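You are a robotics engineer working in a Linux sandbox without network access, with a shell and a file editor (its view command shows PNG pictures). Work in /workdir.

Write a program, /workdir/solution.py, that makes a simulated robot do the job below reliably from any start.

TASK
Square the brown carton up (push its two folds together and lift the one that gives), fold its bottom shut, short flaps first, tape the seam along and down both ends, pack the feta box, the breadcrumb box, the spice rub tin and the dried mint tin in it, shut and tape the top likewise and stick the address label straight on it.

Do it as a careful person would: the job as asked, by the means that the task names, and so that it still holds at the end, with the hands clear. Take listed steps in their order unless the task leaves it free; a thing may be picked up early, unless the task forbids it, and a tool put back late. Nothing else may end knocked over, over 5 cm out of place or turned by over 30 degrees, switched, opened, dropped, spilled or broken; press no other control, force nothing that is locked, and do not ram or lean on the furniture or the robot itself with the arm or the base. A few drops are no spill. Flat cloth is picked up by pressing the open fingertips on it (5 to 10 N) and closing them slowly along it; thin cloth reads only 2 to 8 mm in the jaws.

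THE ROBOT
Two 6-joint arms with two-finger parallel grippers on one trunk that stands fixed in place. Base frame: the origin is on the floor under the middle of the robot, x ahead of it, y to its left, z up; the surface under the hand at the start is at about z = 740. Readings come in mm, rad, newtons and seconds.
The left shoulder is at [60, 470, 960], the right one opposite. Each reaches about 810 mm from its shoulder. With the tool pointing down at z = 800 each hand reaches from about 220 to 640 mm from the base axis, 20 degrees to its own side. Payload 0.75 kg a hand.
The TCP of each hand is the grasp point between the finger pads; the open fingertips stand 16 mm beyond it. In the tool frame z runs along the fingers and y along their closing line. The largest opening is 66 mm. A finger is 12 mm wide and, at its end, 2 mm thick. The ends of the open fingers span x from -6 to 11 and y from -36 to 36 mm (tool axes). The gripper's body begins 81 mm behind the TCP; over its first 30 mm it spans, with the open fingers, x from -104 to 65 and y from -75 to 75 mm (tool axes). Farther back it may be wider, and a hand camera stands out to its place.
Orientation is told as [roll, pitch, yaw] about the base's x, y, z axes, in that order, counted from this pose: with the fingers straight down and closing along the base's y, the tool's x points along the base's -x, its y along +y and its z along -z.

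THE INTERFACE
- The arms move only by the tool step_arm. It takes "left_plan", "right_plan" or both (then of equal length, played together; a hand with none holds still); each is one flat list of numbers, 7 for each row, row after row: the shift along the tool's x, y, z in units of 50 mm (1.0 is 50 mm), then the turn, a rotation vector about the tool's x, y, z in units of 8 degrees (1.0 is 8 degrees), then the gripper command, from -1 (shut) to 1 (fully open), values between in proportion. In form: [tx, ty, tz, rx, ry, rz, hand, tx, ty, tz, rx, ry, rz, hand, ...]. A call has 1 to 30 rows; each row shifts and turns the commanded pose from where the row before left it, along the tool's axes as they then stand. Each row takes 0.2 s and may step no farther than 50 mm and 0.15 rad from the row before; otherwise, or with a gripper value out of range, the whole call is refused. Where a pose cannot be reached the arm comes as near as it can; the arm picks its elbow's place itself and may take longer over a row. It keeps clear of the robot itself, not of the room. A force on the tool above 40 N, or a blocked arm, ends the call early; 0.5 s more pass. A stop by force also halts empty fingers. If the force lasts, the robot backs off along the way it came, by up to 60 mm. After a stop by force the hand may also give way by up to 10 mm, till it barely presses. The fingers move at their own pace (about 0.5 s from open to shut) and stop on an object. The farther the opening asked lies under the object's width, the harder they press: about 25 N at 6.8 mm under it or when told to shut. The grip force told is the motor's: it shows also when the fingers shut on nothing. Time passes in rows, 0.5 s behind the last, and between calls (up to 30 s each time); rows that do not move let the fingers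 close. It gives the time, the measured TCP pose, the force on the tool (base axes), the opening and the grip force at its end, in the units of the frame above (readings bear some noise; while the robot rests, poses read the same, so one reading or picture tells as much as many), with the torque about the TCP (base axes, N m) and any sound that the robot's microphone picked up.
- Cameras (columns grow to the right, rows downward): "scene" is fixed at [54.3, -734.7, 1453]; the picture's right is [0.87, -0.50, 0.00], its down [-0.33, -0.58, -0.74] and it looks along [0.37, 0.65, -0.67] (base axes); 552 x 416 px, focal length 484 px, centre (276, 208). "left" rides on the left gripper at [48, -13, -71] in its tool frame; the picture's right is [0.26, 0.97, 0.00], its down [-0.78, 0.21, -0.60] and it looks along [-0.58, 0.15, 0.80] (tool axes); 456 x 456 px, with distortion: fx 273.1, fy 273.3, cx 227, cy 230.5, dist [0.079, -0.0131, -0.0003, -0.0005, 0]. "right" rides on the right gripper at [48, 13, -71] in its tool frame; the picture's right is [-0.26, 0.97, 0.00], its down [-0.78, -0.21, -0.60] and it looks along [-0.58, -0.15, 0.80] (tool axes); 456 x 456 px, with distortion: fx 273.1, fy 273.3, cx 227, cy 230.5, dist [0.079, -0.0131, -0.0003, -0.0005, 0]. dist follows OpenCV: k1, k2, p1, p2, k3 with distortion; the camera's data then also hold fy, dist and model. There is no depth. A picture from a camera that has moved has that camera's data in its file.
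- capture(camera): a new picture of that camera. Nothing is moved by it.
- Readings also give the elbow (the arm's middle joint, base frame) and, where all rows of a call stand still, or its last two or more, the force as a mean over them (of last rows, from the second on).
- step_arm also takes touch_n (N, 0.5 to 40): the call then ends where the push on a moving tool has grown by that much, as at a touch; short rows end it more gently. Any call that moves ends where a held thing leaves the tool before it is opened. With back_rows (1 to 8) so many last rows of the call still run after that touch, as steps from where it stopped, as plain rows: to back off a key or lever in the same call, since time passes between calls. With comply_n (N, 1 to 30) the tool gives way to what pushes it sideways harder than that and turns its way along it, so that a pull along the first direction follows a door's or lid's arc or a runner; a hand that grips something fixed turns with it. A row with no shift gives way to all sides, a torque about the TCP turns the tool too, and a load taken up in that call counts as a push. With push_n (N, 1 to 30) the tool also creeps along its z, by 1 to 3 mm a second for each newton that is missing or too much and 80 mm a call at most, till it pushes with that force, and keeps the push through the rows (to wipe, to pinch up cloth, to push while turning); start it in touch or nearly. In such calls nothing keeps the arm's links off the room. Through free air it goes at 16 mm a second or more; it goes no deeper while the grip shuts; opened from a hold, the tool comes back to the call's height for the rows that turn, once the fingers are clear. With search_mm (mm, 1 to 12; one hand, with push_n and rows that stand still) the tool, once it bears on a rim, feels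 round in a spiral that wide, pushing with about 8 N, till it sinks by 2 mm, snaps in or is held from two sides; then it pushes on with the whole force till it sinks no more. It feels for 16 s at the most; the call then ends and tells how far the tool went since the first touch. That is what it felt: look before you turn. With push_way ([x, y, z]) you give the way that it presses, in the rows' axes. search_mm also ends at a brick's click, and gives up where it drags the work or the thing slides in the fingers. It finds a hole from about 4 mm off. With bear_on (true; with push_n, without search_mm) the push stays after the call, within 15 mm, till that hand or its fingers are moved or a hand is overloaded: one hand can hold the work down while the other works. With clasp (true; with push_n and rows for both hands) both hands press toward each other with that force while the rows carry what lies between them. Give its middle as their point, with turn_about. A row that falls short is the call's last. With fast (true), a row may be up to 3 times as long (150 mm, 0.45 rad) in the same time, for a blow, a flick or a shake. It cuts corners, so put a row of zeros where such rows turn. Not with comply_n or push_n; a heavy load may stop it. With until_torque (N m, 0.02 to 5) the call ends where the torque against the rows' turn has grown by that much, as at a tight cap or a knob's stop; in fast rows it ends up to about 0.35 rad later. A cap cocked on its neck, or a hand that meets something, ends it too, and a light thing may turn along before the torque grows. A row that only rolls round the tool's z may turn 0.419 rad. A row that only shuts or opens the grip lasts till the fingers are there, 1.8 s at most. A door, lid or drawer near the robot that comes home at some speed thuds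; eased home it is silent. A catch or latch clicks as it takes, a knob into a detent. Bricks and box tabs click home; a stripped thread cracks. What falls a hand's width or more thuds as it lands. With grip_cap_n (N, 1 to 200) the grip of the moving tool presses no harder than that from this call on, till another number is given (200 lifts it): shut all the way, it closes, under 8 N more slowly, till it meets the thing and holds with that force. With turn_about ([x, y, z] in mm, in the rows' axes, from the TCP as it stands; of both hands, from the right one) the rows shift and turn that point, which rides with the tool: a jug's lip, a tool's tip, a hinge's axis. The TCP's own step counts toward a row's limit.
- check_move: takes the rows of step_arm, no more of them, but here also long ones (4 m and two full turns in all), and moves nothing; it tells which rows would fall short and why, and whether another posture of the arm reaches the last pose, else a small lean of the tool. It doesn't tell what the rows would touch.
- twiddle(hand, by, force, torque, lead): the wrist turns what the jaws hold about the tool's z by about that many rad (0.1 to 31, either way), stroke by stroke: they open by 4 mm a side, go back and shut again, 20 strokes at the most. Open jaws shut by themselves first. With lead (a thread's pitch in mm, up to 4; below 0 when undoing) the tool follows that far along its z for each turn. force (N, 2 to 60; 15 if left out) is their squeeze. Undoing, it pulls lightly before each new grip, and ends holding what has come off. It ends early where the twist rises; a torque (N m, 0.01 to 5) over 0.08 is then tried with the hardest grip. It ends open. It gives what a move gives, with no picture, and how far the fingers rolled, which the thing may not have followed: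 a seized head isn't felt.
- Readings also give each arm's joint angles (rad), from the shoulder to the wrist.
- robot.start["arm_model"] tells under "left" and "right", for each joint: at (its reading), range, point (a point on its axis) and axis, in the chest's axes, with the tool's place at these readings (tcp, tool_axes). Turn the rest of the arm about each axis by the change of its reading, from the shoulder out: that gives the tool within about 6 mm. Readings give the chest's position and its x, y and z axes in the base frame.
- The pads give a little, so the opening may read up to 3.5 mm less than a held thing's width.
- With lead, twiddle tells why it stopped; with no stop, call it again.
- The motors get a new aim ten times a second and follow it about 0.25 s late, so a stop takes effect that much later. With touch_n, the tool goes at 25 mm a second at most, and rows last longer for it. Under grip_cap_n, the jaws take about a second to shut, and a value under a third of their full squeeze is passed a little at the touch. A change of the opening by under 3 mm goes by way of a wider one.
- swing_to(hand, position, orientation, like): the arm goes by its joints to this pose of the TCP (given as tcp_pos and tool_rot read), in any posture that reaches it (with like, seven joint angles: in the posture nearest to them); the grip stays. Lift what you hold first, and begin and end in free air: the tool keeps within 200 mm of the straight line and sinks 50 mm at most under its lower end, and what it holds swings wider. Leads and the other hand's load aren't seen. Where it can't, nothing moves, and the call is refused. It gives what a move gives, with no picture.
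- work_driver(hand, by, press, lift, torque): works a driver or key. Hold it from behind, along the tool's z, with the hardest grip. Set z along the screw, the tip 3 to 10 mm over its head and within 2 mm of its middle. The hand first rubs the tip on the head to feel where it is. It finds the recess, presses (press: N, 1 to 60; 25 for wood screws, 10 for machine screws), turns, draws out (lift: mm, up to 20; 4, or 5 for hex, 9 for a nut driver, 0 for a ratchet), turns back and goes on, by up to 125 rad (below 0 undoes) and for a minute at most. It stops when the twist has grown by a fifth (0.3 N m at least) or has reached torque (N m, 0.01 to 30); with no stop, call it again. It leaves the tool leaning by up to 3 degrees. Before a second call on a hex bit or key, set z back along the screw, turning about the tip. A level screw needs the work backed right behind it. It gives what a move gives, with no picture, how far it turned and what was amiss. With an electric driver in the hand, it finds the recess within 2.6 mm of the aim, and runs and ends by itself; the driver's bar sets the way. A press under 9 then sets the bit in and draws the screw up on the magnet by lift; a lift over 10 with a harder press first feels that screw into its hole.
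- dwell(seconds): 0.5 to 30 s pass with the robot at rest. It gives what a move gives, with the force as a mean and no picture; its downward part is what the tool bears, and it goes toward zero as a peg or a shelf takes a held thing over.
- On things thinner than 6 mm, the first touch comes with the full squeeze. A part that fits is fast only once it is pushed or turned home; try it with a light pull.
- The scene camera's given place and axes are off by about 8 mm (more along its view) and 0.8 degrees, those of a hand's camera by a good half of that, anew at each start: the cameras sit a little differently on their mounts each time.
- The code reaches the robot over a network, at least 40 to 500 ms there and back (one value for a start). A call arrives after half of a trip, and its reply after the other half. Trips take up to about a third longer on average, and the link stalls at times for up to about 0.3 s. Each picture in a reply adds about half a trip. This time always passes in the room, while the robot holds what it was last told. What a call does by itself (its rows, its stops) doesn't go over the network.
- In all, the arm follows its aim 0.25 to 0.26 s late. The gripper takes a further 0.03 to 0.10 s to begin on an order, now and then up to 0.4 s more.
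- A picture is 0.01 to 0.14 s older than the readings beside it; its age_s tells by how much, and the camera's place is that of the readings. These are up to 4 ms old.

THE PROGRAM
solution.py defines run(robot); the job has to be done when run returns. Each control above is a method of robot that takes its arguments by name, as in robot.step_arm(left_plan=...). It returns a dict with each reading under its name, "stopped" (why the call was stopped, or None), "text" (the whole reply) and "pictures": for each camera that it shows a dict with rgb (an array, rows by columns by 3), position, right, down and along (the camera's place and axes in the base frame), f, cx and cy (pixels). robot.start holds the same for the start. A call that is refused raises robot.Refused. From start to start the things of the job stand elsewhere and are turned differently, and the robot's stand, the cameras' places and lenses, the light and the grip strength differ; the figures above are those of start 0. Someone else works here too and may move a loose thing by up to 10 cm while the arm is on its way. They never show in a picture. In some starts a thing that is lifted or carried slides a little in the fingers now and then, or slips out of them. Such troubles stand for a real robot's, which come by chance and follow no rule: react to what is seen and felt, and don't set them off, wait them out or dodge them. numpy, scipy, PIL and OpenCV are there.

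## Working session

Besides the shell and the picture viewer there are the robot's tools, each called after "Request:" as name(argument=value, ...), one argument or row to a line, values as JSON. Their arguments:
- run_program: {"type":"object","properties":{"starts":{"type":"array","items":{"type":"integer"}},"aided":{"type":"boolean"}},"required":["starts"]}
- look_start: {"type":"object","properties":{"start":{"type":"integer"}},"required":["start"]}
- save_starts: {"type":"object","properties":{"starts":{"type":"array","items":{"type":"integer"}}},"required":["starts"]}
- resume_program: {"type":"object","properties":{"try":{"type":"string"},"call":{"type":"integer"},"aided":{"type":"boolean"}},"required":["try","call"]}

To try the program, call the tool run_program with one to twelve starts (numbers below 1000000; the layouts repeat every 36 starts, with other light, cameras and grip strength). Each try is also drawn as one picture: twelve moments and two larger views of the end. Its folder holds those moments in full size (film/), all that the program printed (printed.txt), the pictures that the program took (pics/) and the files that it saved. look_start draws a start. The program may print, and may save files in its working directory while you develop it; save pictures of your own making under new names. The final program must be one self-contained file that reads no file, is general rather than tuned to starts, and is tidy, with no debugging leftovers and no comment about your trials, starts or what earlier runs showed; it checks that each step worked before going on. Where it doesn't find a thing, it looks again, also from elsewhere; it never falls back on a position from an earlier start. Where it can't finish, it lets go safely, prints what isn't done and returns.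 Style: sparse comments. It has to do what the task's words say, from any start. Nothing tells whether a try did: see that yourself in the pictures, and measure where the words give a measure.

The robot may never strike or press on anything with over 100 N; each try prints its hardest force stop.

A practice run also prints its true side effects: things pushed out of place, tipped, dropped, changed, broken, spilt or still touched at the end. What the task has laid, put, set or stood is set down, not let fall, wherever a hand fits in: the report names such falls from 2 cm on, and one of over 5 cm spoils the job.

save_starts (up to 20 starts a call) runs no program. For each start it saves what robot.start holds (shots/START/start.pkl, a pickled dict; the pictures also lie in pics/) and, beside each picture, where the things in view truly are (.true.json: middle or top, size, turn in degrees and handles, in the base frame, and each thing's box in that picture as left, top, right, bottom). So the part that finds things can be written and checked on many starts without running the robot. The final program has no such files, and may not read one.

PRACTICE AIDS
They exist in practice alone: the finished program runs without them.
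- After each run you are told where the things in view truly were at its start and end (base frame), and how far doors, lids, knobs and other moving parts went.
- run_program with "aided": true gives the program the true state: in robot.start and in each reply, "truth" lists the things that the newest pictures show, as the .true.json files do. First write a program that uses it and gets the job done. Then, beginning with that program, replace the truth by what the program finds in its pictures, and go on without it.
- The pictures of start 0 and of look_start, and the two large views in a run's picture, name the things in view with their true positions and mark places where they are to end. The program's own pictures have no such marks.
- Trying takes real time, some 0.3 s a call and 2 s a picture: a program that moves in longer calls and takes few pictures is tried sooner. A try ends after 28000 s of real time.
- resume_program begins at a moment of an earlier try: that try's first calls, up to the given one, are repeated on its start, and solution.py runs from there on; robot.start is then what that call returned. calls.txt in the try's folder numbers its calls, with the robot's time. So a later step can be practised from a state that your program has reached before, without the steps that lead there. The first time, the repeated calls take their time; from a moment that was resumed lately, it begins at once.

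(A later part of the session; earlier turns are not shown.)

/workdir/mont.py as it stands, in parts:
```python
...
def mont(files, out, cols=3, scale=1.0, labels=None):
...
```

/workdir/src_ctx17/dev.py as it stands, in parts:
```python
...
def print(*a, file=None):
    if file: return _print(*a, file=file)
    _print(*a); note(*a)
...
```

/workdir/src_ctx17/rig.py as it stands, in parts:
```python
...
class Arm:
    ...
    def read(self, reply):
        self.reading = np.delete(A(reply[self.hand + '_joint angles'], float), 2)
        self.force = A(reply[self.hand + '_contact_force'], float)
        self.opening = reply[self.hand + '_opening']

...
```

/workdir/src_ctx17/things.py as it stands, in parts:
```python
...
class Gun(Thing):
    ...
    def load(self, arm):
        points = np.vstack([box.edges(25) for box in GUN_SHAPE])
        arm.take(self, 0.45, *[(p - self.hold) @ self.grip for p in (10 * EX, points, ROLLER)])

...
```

```bash
cd /workdir; ls runs/083_start319 runs/083_start319/film; ls runs/083_start319/pics | tail -8; ls runs/083_start319/pics | wc -l; cat runs/083_start319/printed.txt; grep -v "s step_arm$\|s capture$\|s swing_to$" runs/083_start319/calls.txt | head; cat mont.py
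```

```text
runs/083_start319:
calls.txt
film
film.png
pics
printed.txt
solution.py

runs/083_start319/film:
00_0s.png
01_43s.png
02_101s.png
03_153s.png
04_226s.png
05_321s.png
06_453s.png
07_621s.png
08_852s.png
09_995s.png
10_1166s.png
11_1363s.png
628_left.json
628_left.png
639_right.json
639_right.png
668_left.json
668_left.png
669_right.json
669_right.png
192
Trouble: stopped in row 8 (right hand): the held thing left the tool; the commanded pose is now the measured one
Trouble: the tape gun does not show where it was
Trouble: stopped in row 11 (left hand): the held thing left the tool; the commanded pose is now the measured one
94 211.5 s dwell
128 302.2 s dwell
137 332.6 s dwell
154 373.4 s dwell
251 613.7 s dwell
468 991.5 s dwell
481 1024.8 s dwell
498 1065.2 s dwell
import sys, cv2, numpy as np
def mont(files, out, cols=3, scale=1.0, labels=None):
    ims=[]
    for i,f in enumerate(files):
        im=cv2.imread(f) if isinstance(f,str) else f
        im=cv2.resize(im,None,fx=scale,fy=scale,interpolation=cv2.INTER_CUBIC if scale>1 else cv2.INTER_AREA)
        lab=labels[i] if labels else (f[-28:] if isinstance(f,str) else str(i))
        cv2.putText(im,lab,(4,14),cv2.FONT_HERSHEY_SIMPLEX,0.45,(0,255,255),1)
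        ims.append(im)
    h=max(i.shape[0] for i in ims); w=max(i.shape[1] for i in ims)
    rows=(len(ims)+cols-1)//cols
    M=np.zeros((rows*h,cols*w,3),np.uint8)
    for k,im in enumerate(ims):
        r,c=divmod(k,cols); M[r*h:r*h+im.shape[0],c*w:c*w+im.shape[1]]=im
    cv2.imwrite(out,M)
if __name__=='__main__':
    mont(sys.argv[4:],sys.argv[1],int(sys.argv[2]),float(sys.argv[3]))
```

View /workdir/runs/083_start319/film.png

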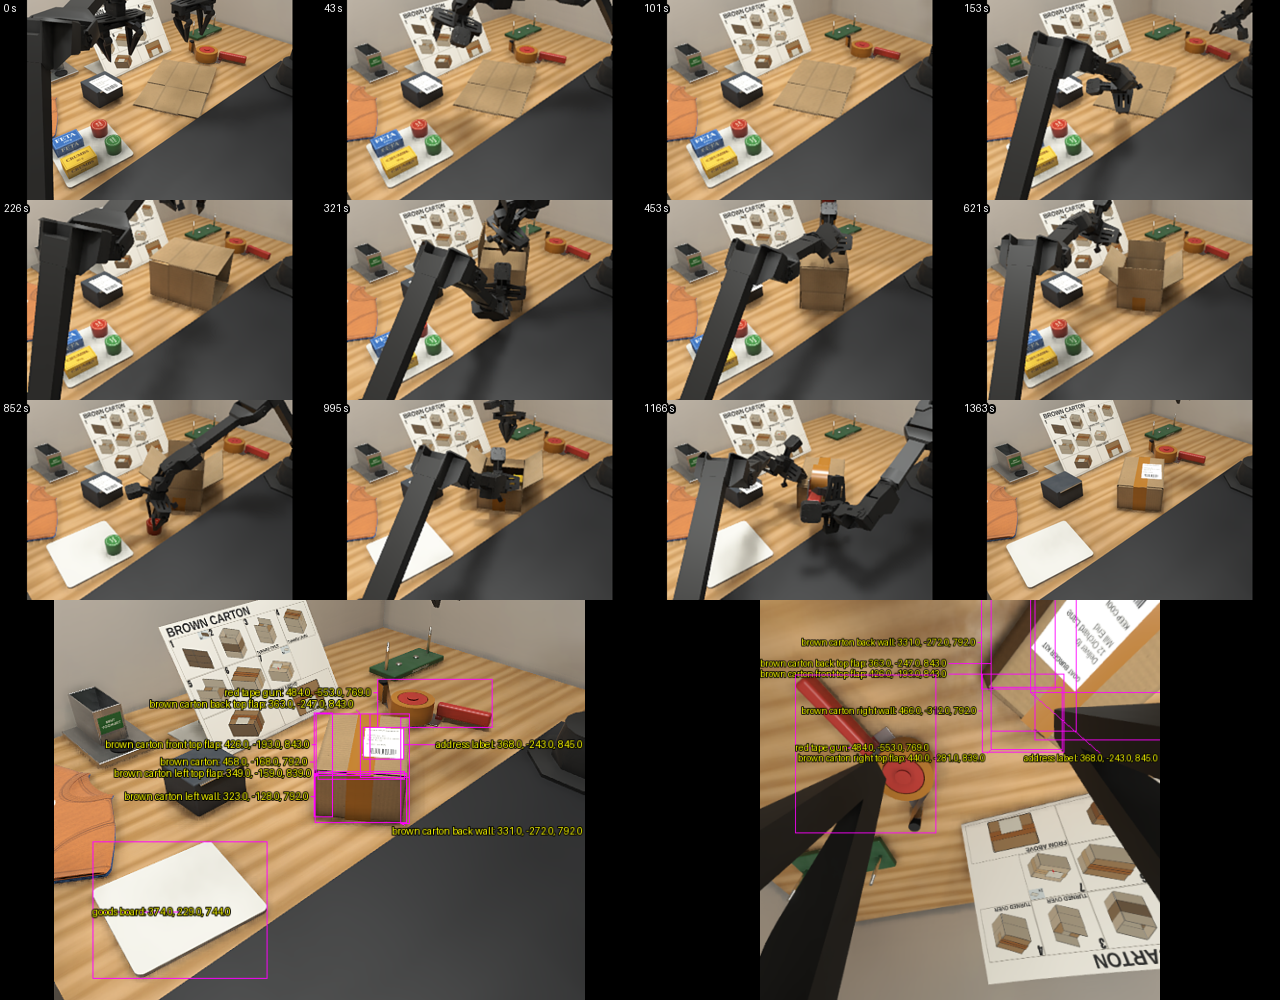

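```bash
cd /workdir; cat > t_fin.py <<'EOF'
import sys,glob,json,os,cv2,numpy as np
from mont import mont
def pics(d):
    out=[]
    for f in sorted(glob.glob(d+'/pics/*.json')):
        j=json.load(open(f)); n,cam=os.path.basename(f)[:-5].split('_')
        out.append((int(n),cam,np.array(j['position']),np.array(j['along']),f[:-4]+'png'))
    return out
if __name__=='__main__':
    print(open(glob.glob(sys.argv[1]+'/pics/*.json')[0]).read()[:400])
    for n,cam,p,a,f in pics(sys.argv[1])[20:]: print(n,cam,p.round(),a.round(2))
EOF
python3 t_fin.py runs/083_start328; cat src/pack.py | sed -n '/^def pack(/,$p'
```

```text
{"position": [461.7, -83.0, 1134.4], "right": [0.8609, -0.5038, -0.0711], "down": [-0.5086, -0.8565, -0.0883], "along": [-0.0164, 0.1121, -0.9936], "f": 273.1, "cx": 227.0, "cy": 230.5, "fy": 273.3, "dist": [0.079, -0.0131, -0.0003, -0.0005, 0], "model": "radial", "age_s": 0.04}
62 right [ 376. -752.  947.] [ 0.06  0.1  -0.99]
68 right [ 457. -457.  869.] [ 0.07  0.87 -0.5 ]
97 left [ 241.   27. 1159.] [ 0.55 -0.8  -0.24]
98 right [ 240. -351. 1304.] [ 0.74  0.22 -0.64]
117 left [ 232.   66. 1202.] [ 0.55 -0.76 -0.35]
118 right [ 234. -305. 1300.] [ 0.68  0.36 -0.64]
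153 left [ 228.   65. 1204.] [ 0.54 -0.76 -0.35]
154 right [ 229. -307. 1303.] [ 0.68  0.36 -0.64]
168 left [ 228.   65. 1203.] [ 0.55 -0.76 -0.35]
169 right [ 230. -306. 1302.] [ 0.68  0.36 -0.64]
175 right [ 376. -754.  947.] [ 0.06  0.1  -0.99]
178 right [ 374. -752.  900.] [ 0.05  0.1  -0.99]
187 left [ 277. -106.  943.] [ 0.78 -0.63 -0.  ]
189 left [ 277. -106.  943.] [ 0.78 -0.63 -0.  ]
218 right [ 361. -750.  944.] [ 0.21  0.1  -0.97]
223 left [ 228.   68. 1200.] [ 0.55 -0.76 -0.36]
224 right [ 229. -307. 1303.] [ 0.68  0.36 -0.64]
226 left [ 151.   30. 1059.] [ 0.76 -0.61 -0.23]
228 right [ 546. -503. 1056.] [-0.23  0.94 -0.26]
246 left [ 248.   31. 1166.] [ 0.53 -0.71 -0.46]
247 right [ 235. -305. 1222.] [ 0.68  0.36 -0.64]
261 left [ 247.   34. 1162.] [ 0.53 -0.71 -0.46]
262 right [ 235. -304. 1226.] [ 0.68  0.36 -0.64]
265 left [285. 264. 944.] [ 0.6   0.03 -0.8 ]
268 left [282. 263. 888.] [ 0.6   0.03 -0.8 ]
282 right [272.  12. 935.] [ 0.52  0.34 -0.78]
287 right [274.  20. 883.] [ 0.52  0.34 -0.78]
303 right [ 348. -227. 1029.] [ 0.57  0.26 -0.78]
306 left [266. 168. 948.] [ 0.61  0.05 -0.79]
308 left [264. 168. 894.] [ 0.6   0.04 -0.8 ]
321 right [255.  -8. 939.] [ 0.51  0.34 -0.79]
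326 right [253.  -3. 886.] [ 0.52  0.34 -0.78]
343 right [ 329. -242. 1032.] [ 0.56  0.25 -0.79]
346 left [391. 230. 946.] [ 0.58  0.17 -0.8 ]
350 left [391. 231. 892.] [ 0.59  0.16 -0.79]
363 right [256. -30. 926.] [ 0.49  0.6  -0.63]
368 right [255. -23. 869.] [ 0.49  0.6  -0.63]
381 right [ 359. -218. 1018.] [ 0.69  0.35 -0.63]
384 left [375. 138. 949.] [ 0.59  0.17 -0.79]
387 left [374. 137. 895.] [ 0.59  0.16 -0.79]
400 right [259. -25. 933.] [ 0.46  0.55 -0.69]
403 right [256. -19. 878.] [ 0.47  0.56 -0.69]
417 right [ 362. -215. 1028.] [ 0.65  0.32 -0.69]
420 left [ 241.   32. 1164.] [ 0.52 -0.71 -0.46]
421 right [ 227. -308. 1226.] [ 0.68  0.36 -0.64]
454 left [ 242.   31. 1164.] [ 0.53 -0.71 -0.46]
455 right [ 228. -309. 1221.] [ 0.67  0.36 -0.65]
469 left [ 242.   32. 1165.] [ 0.53 -0.71 -0.46]
470 right [ 228. -308. 1224.] [ 0.67  0.37 -0.64]
478 right [ 384. -753.  947.] [ 0.06  0.1  -0.99]
483 right [ 380. -750.  901.] [ 0.05  0.1  -0.99]
495 left [ 282. -105.  864.] [ 0.79 -0.62  0.  ]
497 left [ 282. -105.  864.] [ 0.79 -0.62  0.  ]
528 right [ 413. -555.  939.] [ 0.14  0.18 -0.97]
531 left [ 242.   30. 1162.] [ 0.53 -0.71 -0.46]
532 right [ 229. -308. 1225.] [ 0.67  0.36 -0.64]
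534 left [170.  48. 979.] [ 0.69 -0.68 -0.24]
536 right [ 583. -486.  977.] [-0.47  0.84 -0.27]
539 left [ 456.  228. 1114.] [ 0.71 -0.21 -0.67]
548 right [ 229. -308. 1222.] [ 0.67  0.36 -0.64]
567 left [ 241.   29. 1164.] [ 0.52 -0.71 -0.46]
568 right [ 228. -309. 1223.] [ 0.67  0.37 -0.64]
def pack(rig, box, item, packed):
    """Tells whether the item has got into the carton."""
    left, right = rig.left, rig.right
    for _ in range(8):
        place = place_for(box, item, packed)
        with recovering(rig):
            if left.load:
                set_down(rig, left, item, item.foot, item.turn, item.grip)
            if item.size[2] > item.size[0]:
                tip_over(rig, item)
                continue
            if not right.load:
                move = next_move(rig, item, *place)
                if not move:
                    return clearance(item.foot[None] + EZ * 20, box.block(0)) < -15
                arm, toward, item.grip, spot = move
                pick_up(rig, arm, item, toward, item.grip)
                if spot:
                    set_down(rig, left, item, *spot, item.grip)
                    continue
            if put_in(rig, box, item, *place):
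                return True
        if not left.load and not right.load:
            find_again(rig, item)
        inspect(rig, box)
    raise Failed(f'the {item.name} is not in the carton')


def shove_way(rig, item, start, shift, force):
    """For moving the item with the shut fingers, pressing down with the force: room, hand, first posture and stops."""
    end, down = start + shift, -EZ * force
    points = (start + EZ * 45, SLACK), (start, down), (end, unit(shift) * 3 + down), (end + EZ * 45, SLACK)
    best = -99.0, None, None, None
    for k, h, arm in itertools.product((5, 18, 30, 40), (0, 30, -30, 60, -60), (rig.left, rig.right)):
        stops = [at(p, lean(k, heading(bearing(start - shoulder(arm.hand)) + h)), SHUT, push, UNDER) for p, push in points]
        score, q = rig.rate(arm, stops, (item.name, 'arm'), best[0])
        if score > best[0]:
            best = score, arm, q, stops
        if score >= 12:
            break
    return best


def shove(rig, room, arm, q, stops):
    if room < -5:
        raise NoRoom('no hand has room to push')
    rig.travel(rig.other(arm), PARKED)
    rig.travel(arm, q, SHUT)
    rig.settle(arm, tolerance=2.0)
    rig.go(arm, *stops[1:], speed=6)


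def tip_over(rig, item):
    """Lays a box flat that stands on its end, to the side where there is more room."""
    def room(ahead):
        points = Box(item.foot + ahead * 65 + EZ * 30, item.axes, item.flat).edges()
        return min(clearance(points, rig.obstacles(item.name, 'board')), 2 * (points[:, 0].min() - rig.edge))

    ahead = max((item.e, -item.e), key=room)
    shove(rig, *shove_way(rig, item, item.foot + EZ * (item.size[2] - 14) - ahead * 42, ahead * 68, 0))
    find_again(rig, item)


def slides(rig, box, rest, packed):
    """Ways of sliding one of the goods to where a hand can take it, the shortest first."""
    for length, item, way in itertools.product((25, 45, 70), rest, (90, -90, 0, 180, 45, -45, 135, -135)):
        shift, there = heading(item.turn + way) * length, copy.copy(item)
        there.place(item.pose + shift)
        path = item.boxes()[0].edges() + np.linspace(0, 1, 5)[:, None, None] * shift
        room = [clearance(points, rig.obstacles(item.name, 'board' if item.floor > TABLE else None)) for points in path]
        level = floor_at(rig, there.centre + unit(shift) * 15) == item.floor and there.centre[0] > rig.edge + 30
        if level and min(room) > min(room[0], 6) - 1 and next_move(rig, there, *place_for(box, item, packed)):
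            yield shove_way(rig, item, item.foot + EZ * item.size[2] - unit(shift) * 10, shift, 9)


def make_room(rig, box, rest, packed, skip):
    """Passes over so many of the ways, which have not helped."""
    ways = (way for way in slides(rig, box, rest, packed) if way[0] > 4 - 2 * skip)
    for way in list(itertools.islice(ways, skip + 1))[-1:]:
        with recovering(rig):
            shove(rig, *way)
    for item in rest:
        with contextlib.suppress(Failed):
            find_again(rig, item)


def pack_all(rig, box, goods):
    """In the given order, unless one has to make room for another."""
    packed, rest, slid = [], list(goods), itertools.count()
    for _ in range(12):
        item = next((item for item in rest if next_move(rig, item, *place_for(box, item, packed))), None)
        if item is None:
            make_room(rig, box, rest, packed, next(slid) // 2)
        elif pack(rig, box, item, packed):
            packed.append(item)
            rest.remove(item)
        if not rest:
            for item in goods:
                del rig.world[item.name]
            inspect(rig, box)
            return
    raise Failed(f'the {rest[0].name} is out of reach')
```

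```bash
cd /workdir; cat >> t_fin.py <<'EOF'
def sheet(runs,out):
    ims=[];names=[]
    for d in runs:
        P=pics(d)
        ends=[i for i,(n,cam,p,a,f) in enumerate(P) if cam=='right' and p[0]>480 and p[1]<-380 and a[1]>0.6 and abs(a[2])<.5 and p[2]>930 and P[i-1][1]=='left']
        bot=[i for i in ends if P[i][2][2]>1020][-1]; top=ends[-1]
        inside=[i for i,(n,cam,p,a,f) in enumerate(P) if cam=='right' and 290<p[0]<440 and -300<p[1]<-140 and 980<p[2]<1080 and bot<i<top][-1]
        for i in (bot-1,bot,inside,top-1,top,len(P)-1):
            im=cv2.imread(P[i][4]); im=cv2.rotate(im,cv2.ROTATE_180)[100:456,50:406]; ims.append(im); names.append(f'{d[-3:]} {P[i][0]} {P[i][1]}')
    mont(ims,out,6,.85,names)
EOF
python3 -c "
from t_fin import *
R=sorted(glob.glob('runs/083_*')); sheet(R[:5],'v/a.png'); sheet(R[5:],'v/b.png')"
```

```text
(no output)
```

View /workdir/v/a.png

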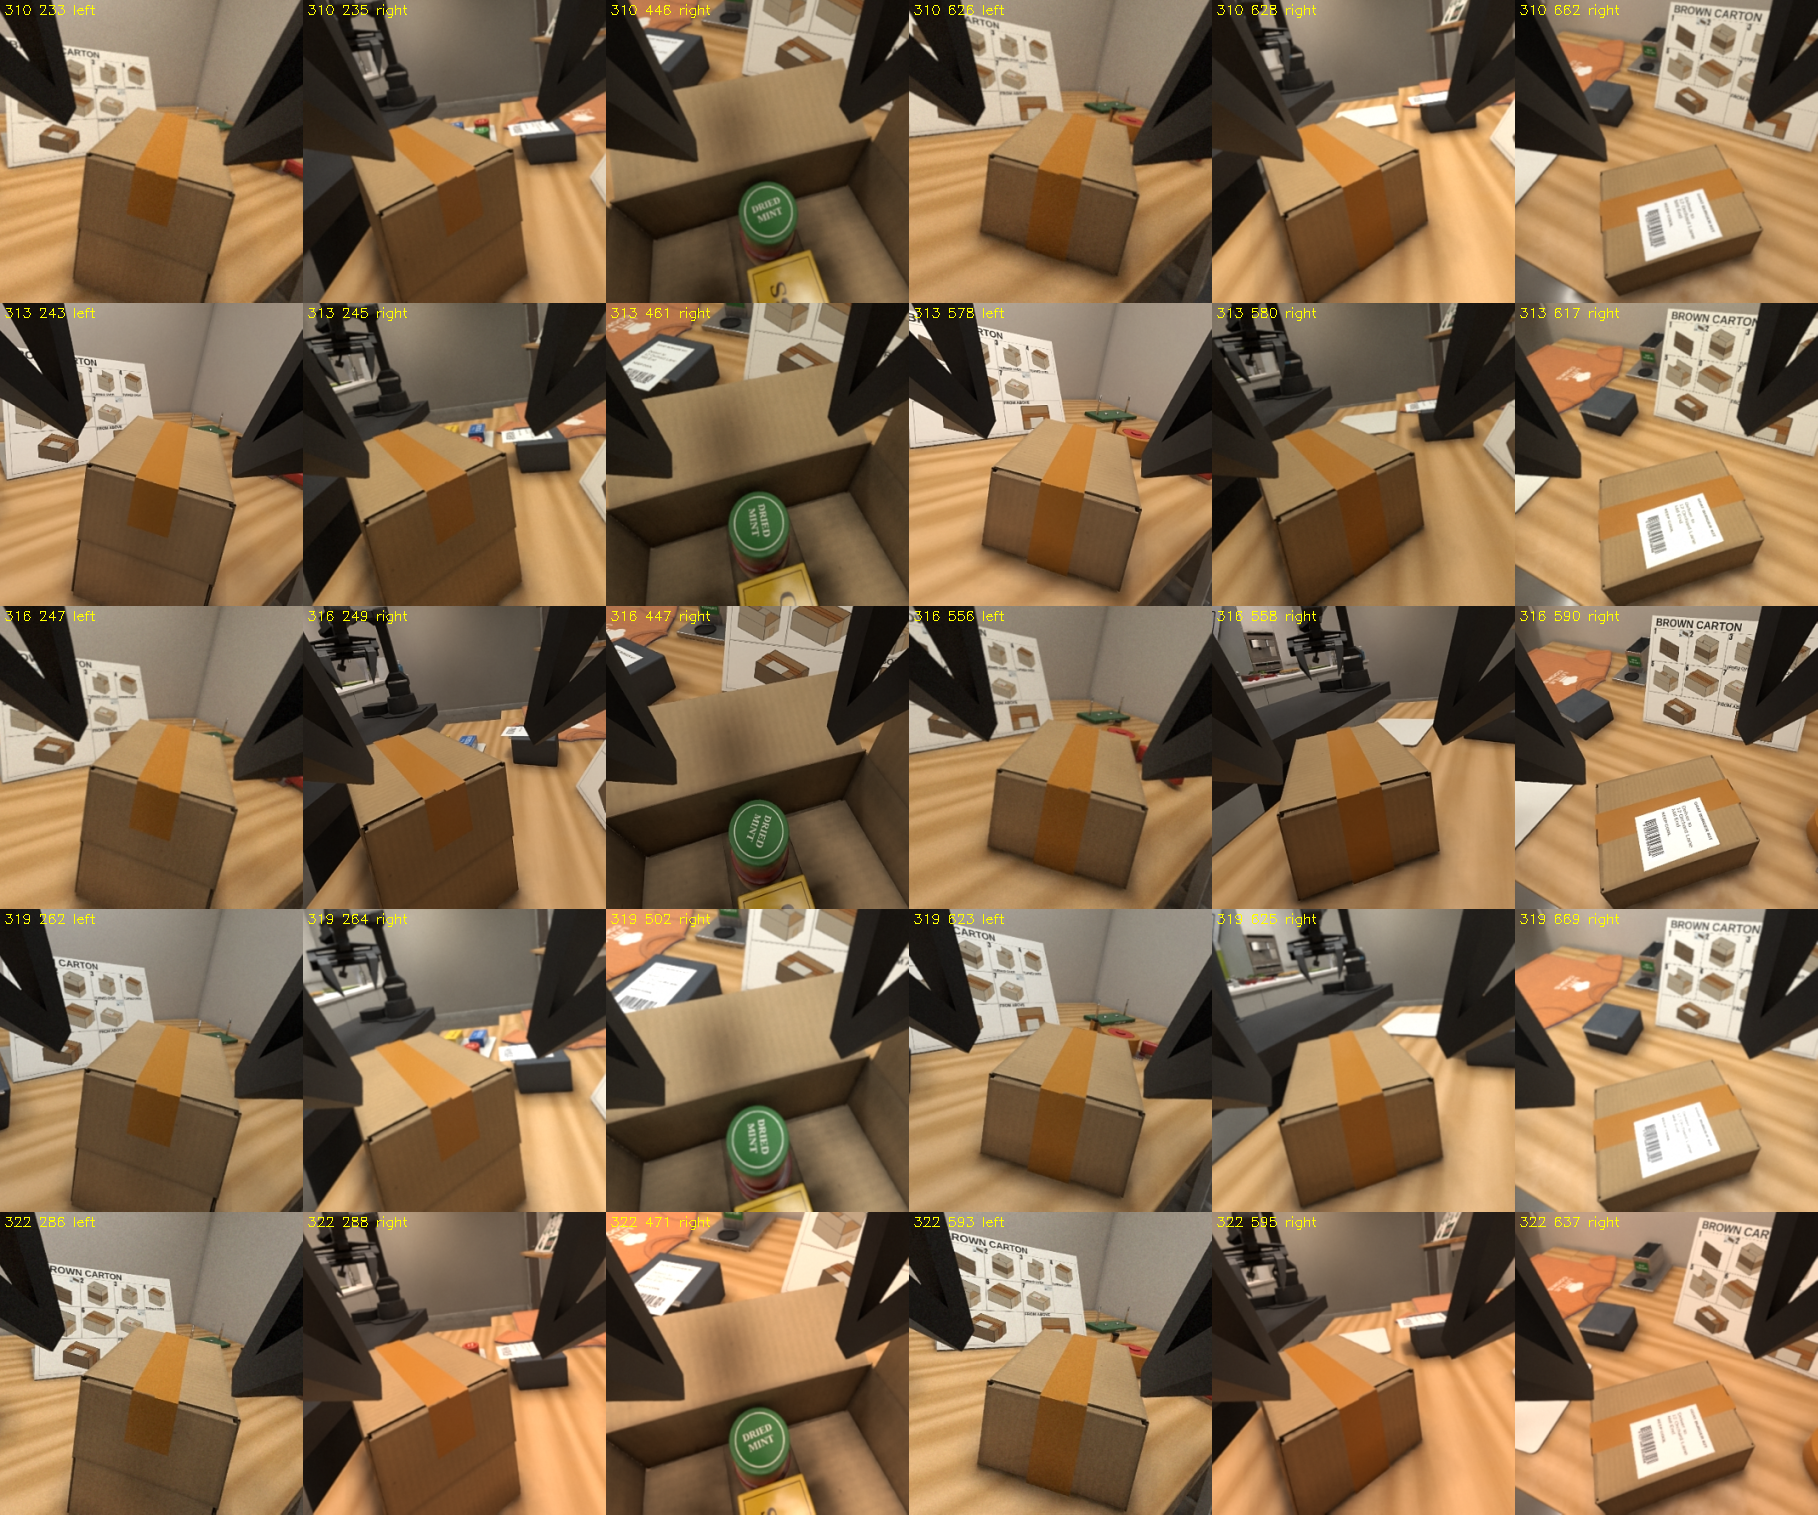

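View /workdir/v/b.png

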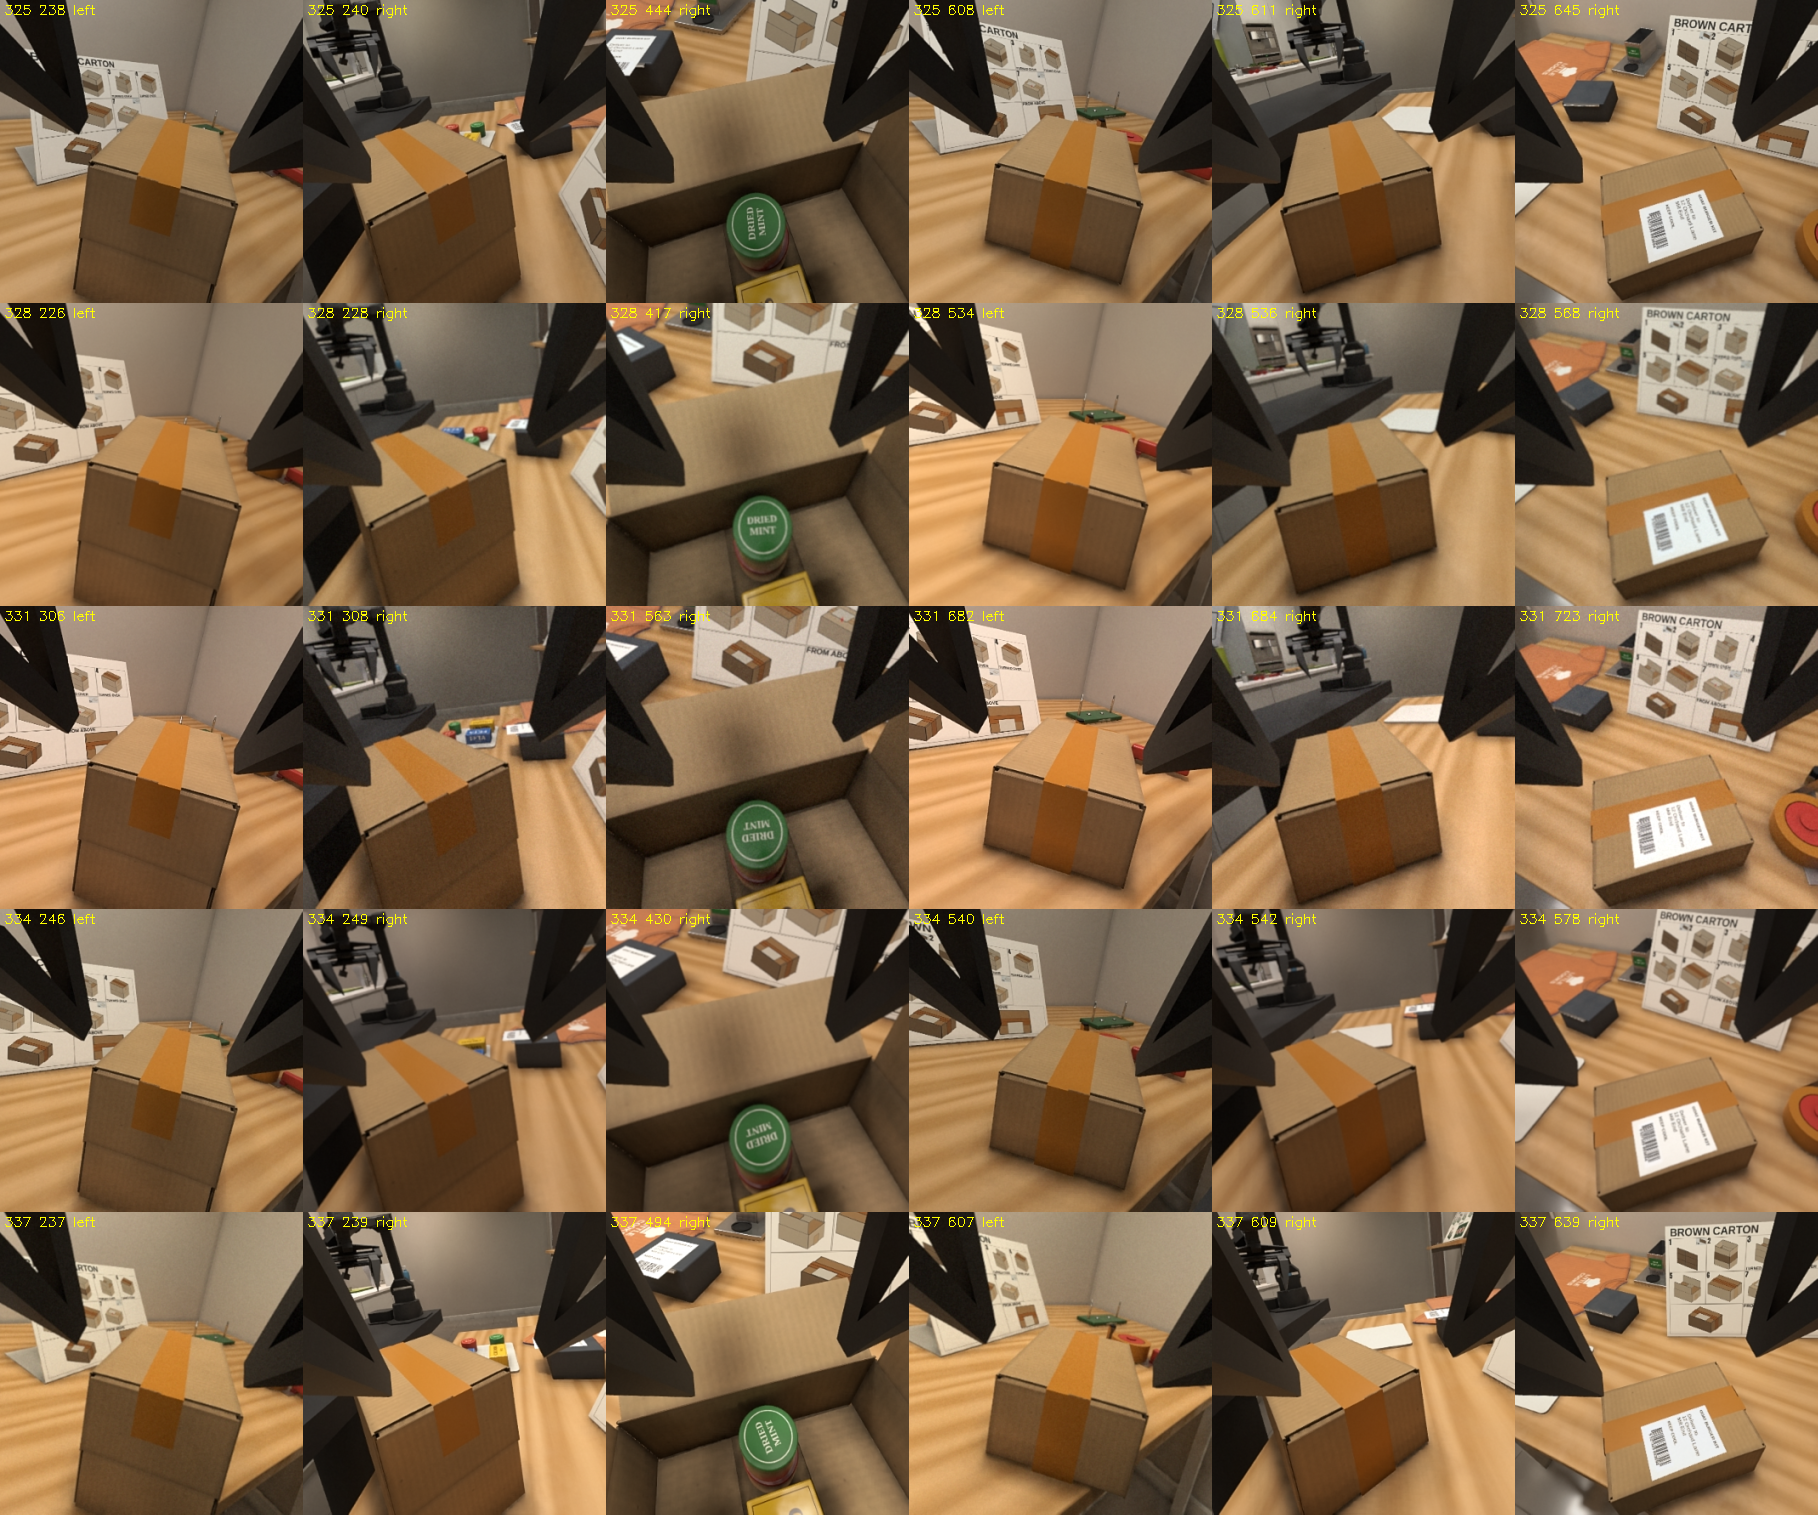

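```bash
cd /workdir; python3 - <<'EOF'
from t_fin import *
ims=[];names=[]
for d in sorted(glob.glob('runs/083_*')):
    P=pics(d)
    I=[i for i,(n,cam,p,a,f) in enumerate(P) if cam=='right' and 290<p[0]<440 and -300<p[1]<-140 and 980<p[2]<1080 and n>240]
    for i in I[-4:-2]:
        ims.append(cv2.rotate(cv2.imread(P[i][4]),cv2.ROTATE_180)[156:456,78:378]); names.append(f'{d[-3:]} {P[i][0]}')
    ims.append(cv2.resize(cv2.imread(sorted(glob.glob(d+'/film/*.png'))[-1]),(400,300))); names.append(d[-3:]+' end')
mont(ims,'v/a.png',6,.75,names)
EOF
sed -n 1,30p solution.py; grep -n "#" solution.py; grep -n "print(\|open(\|pickle\|import " solution.py; cmp solution.py final_083.py && echo same
```

```text
"""Squares a carton up, folds and tapes its bottom, packs it, shuts and tapes its top and labels it. Units: mm, N, degrees."""
import collections
import contextlib
import copy
import functools
import itertools
import math
import numpy as np
import cv2
from scipy.spatial.transform import Rotation as Rot
from scipy.ndimage import map_coordinates

A = np.array
TABLE = 740.0
DOWN = np.diag([-1.0, 1.0, -1.0])
EX, EY, EZ = np.eye(3)
TIP, MID, UNDER = (A([x, 0.0, 15.5]) for x in (-1.5, 3.75, 9.0))
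SHUT = -1.0
SIDE = {'left': -1.0, 'right': 1.0}
Q_LO = A([-3.054, -1.815, 0.2, -3.054, -1.832, -3.054])
Q_HI = A([3.054, 1.221, 3.106, 3.054, 2.199, 3.054])
UPPER, BEND, FORE, HAND = math.hypot(300, 60), math.atan2(60, 300), 300.0, 199.8


def unit(v):
    v = np.asarray(v, float)
    return v / (np.linalg.norm(v) + 1e-12)


def rot(axis, deg):
228:# Degrees a joint trails its aim: per N m of weight, for friction, for friction per N m, and per N m of push.
1119:        return fit(sorted(views, key=lambda view: -fit([view])[1])[:2])  # the carton may hide it in the others
1593:        if tape_share(views, box, SEAM) < 0.4:  # the outline is much the same either way up
1779:# How far the roller goes down the near end and the far one; the top's strip stops short of the bottom's.
2:import collections
3:import contextlib
4:import copy
5:import functools
6:import itertools
7:import math
8:import numpy as np
9:import cv2
10:from scipy.spatial.transform import Rotation as Rot
11:from scipy.ndimage import map_coordinates
615:        print(f'Trouble: {trouble}')
2407:        print(f'Stopped because {reason}. Not done: {", ".join(name for name, _ in steps)}.')
same
```

View /workdir/v/a.png

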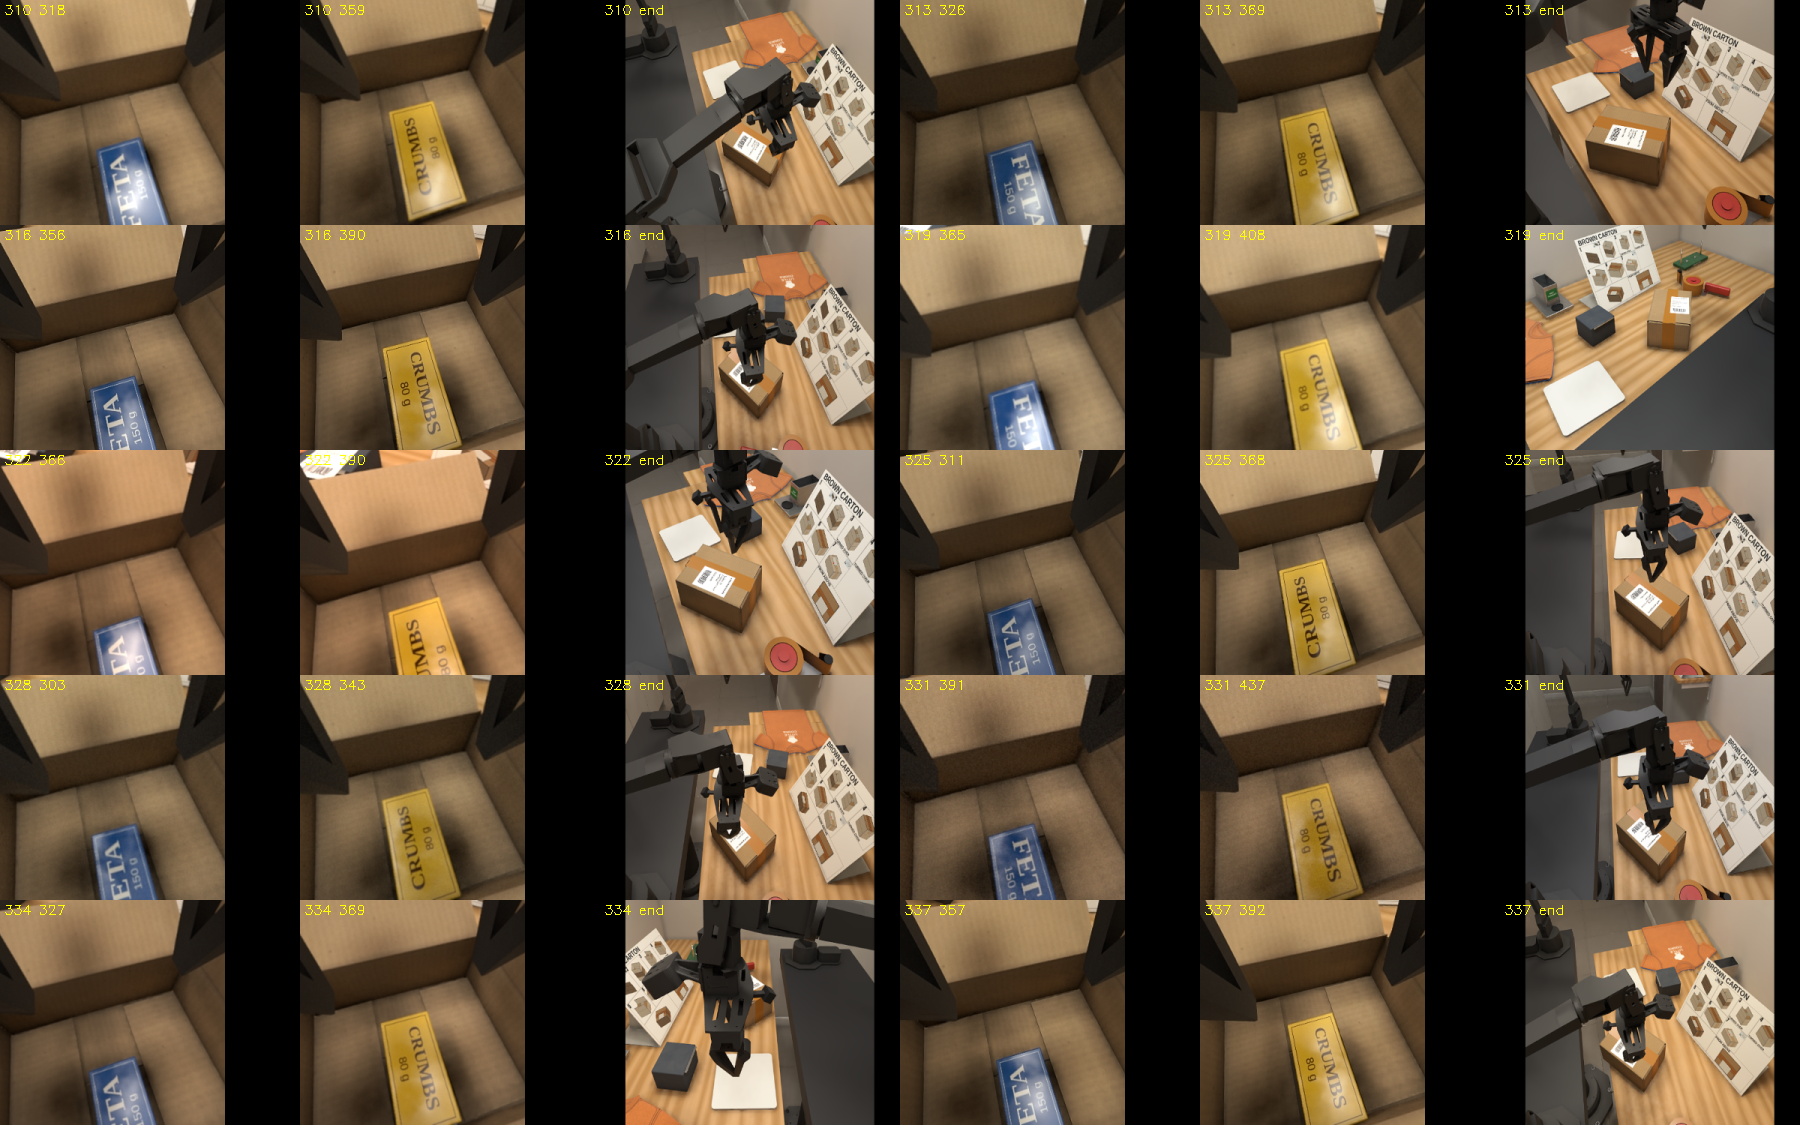

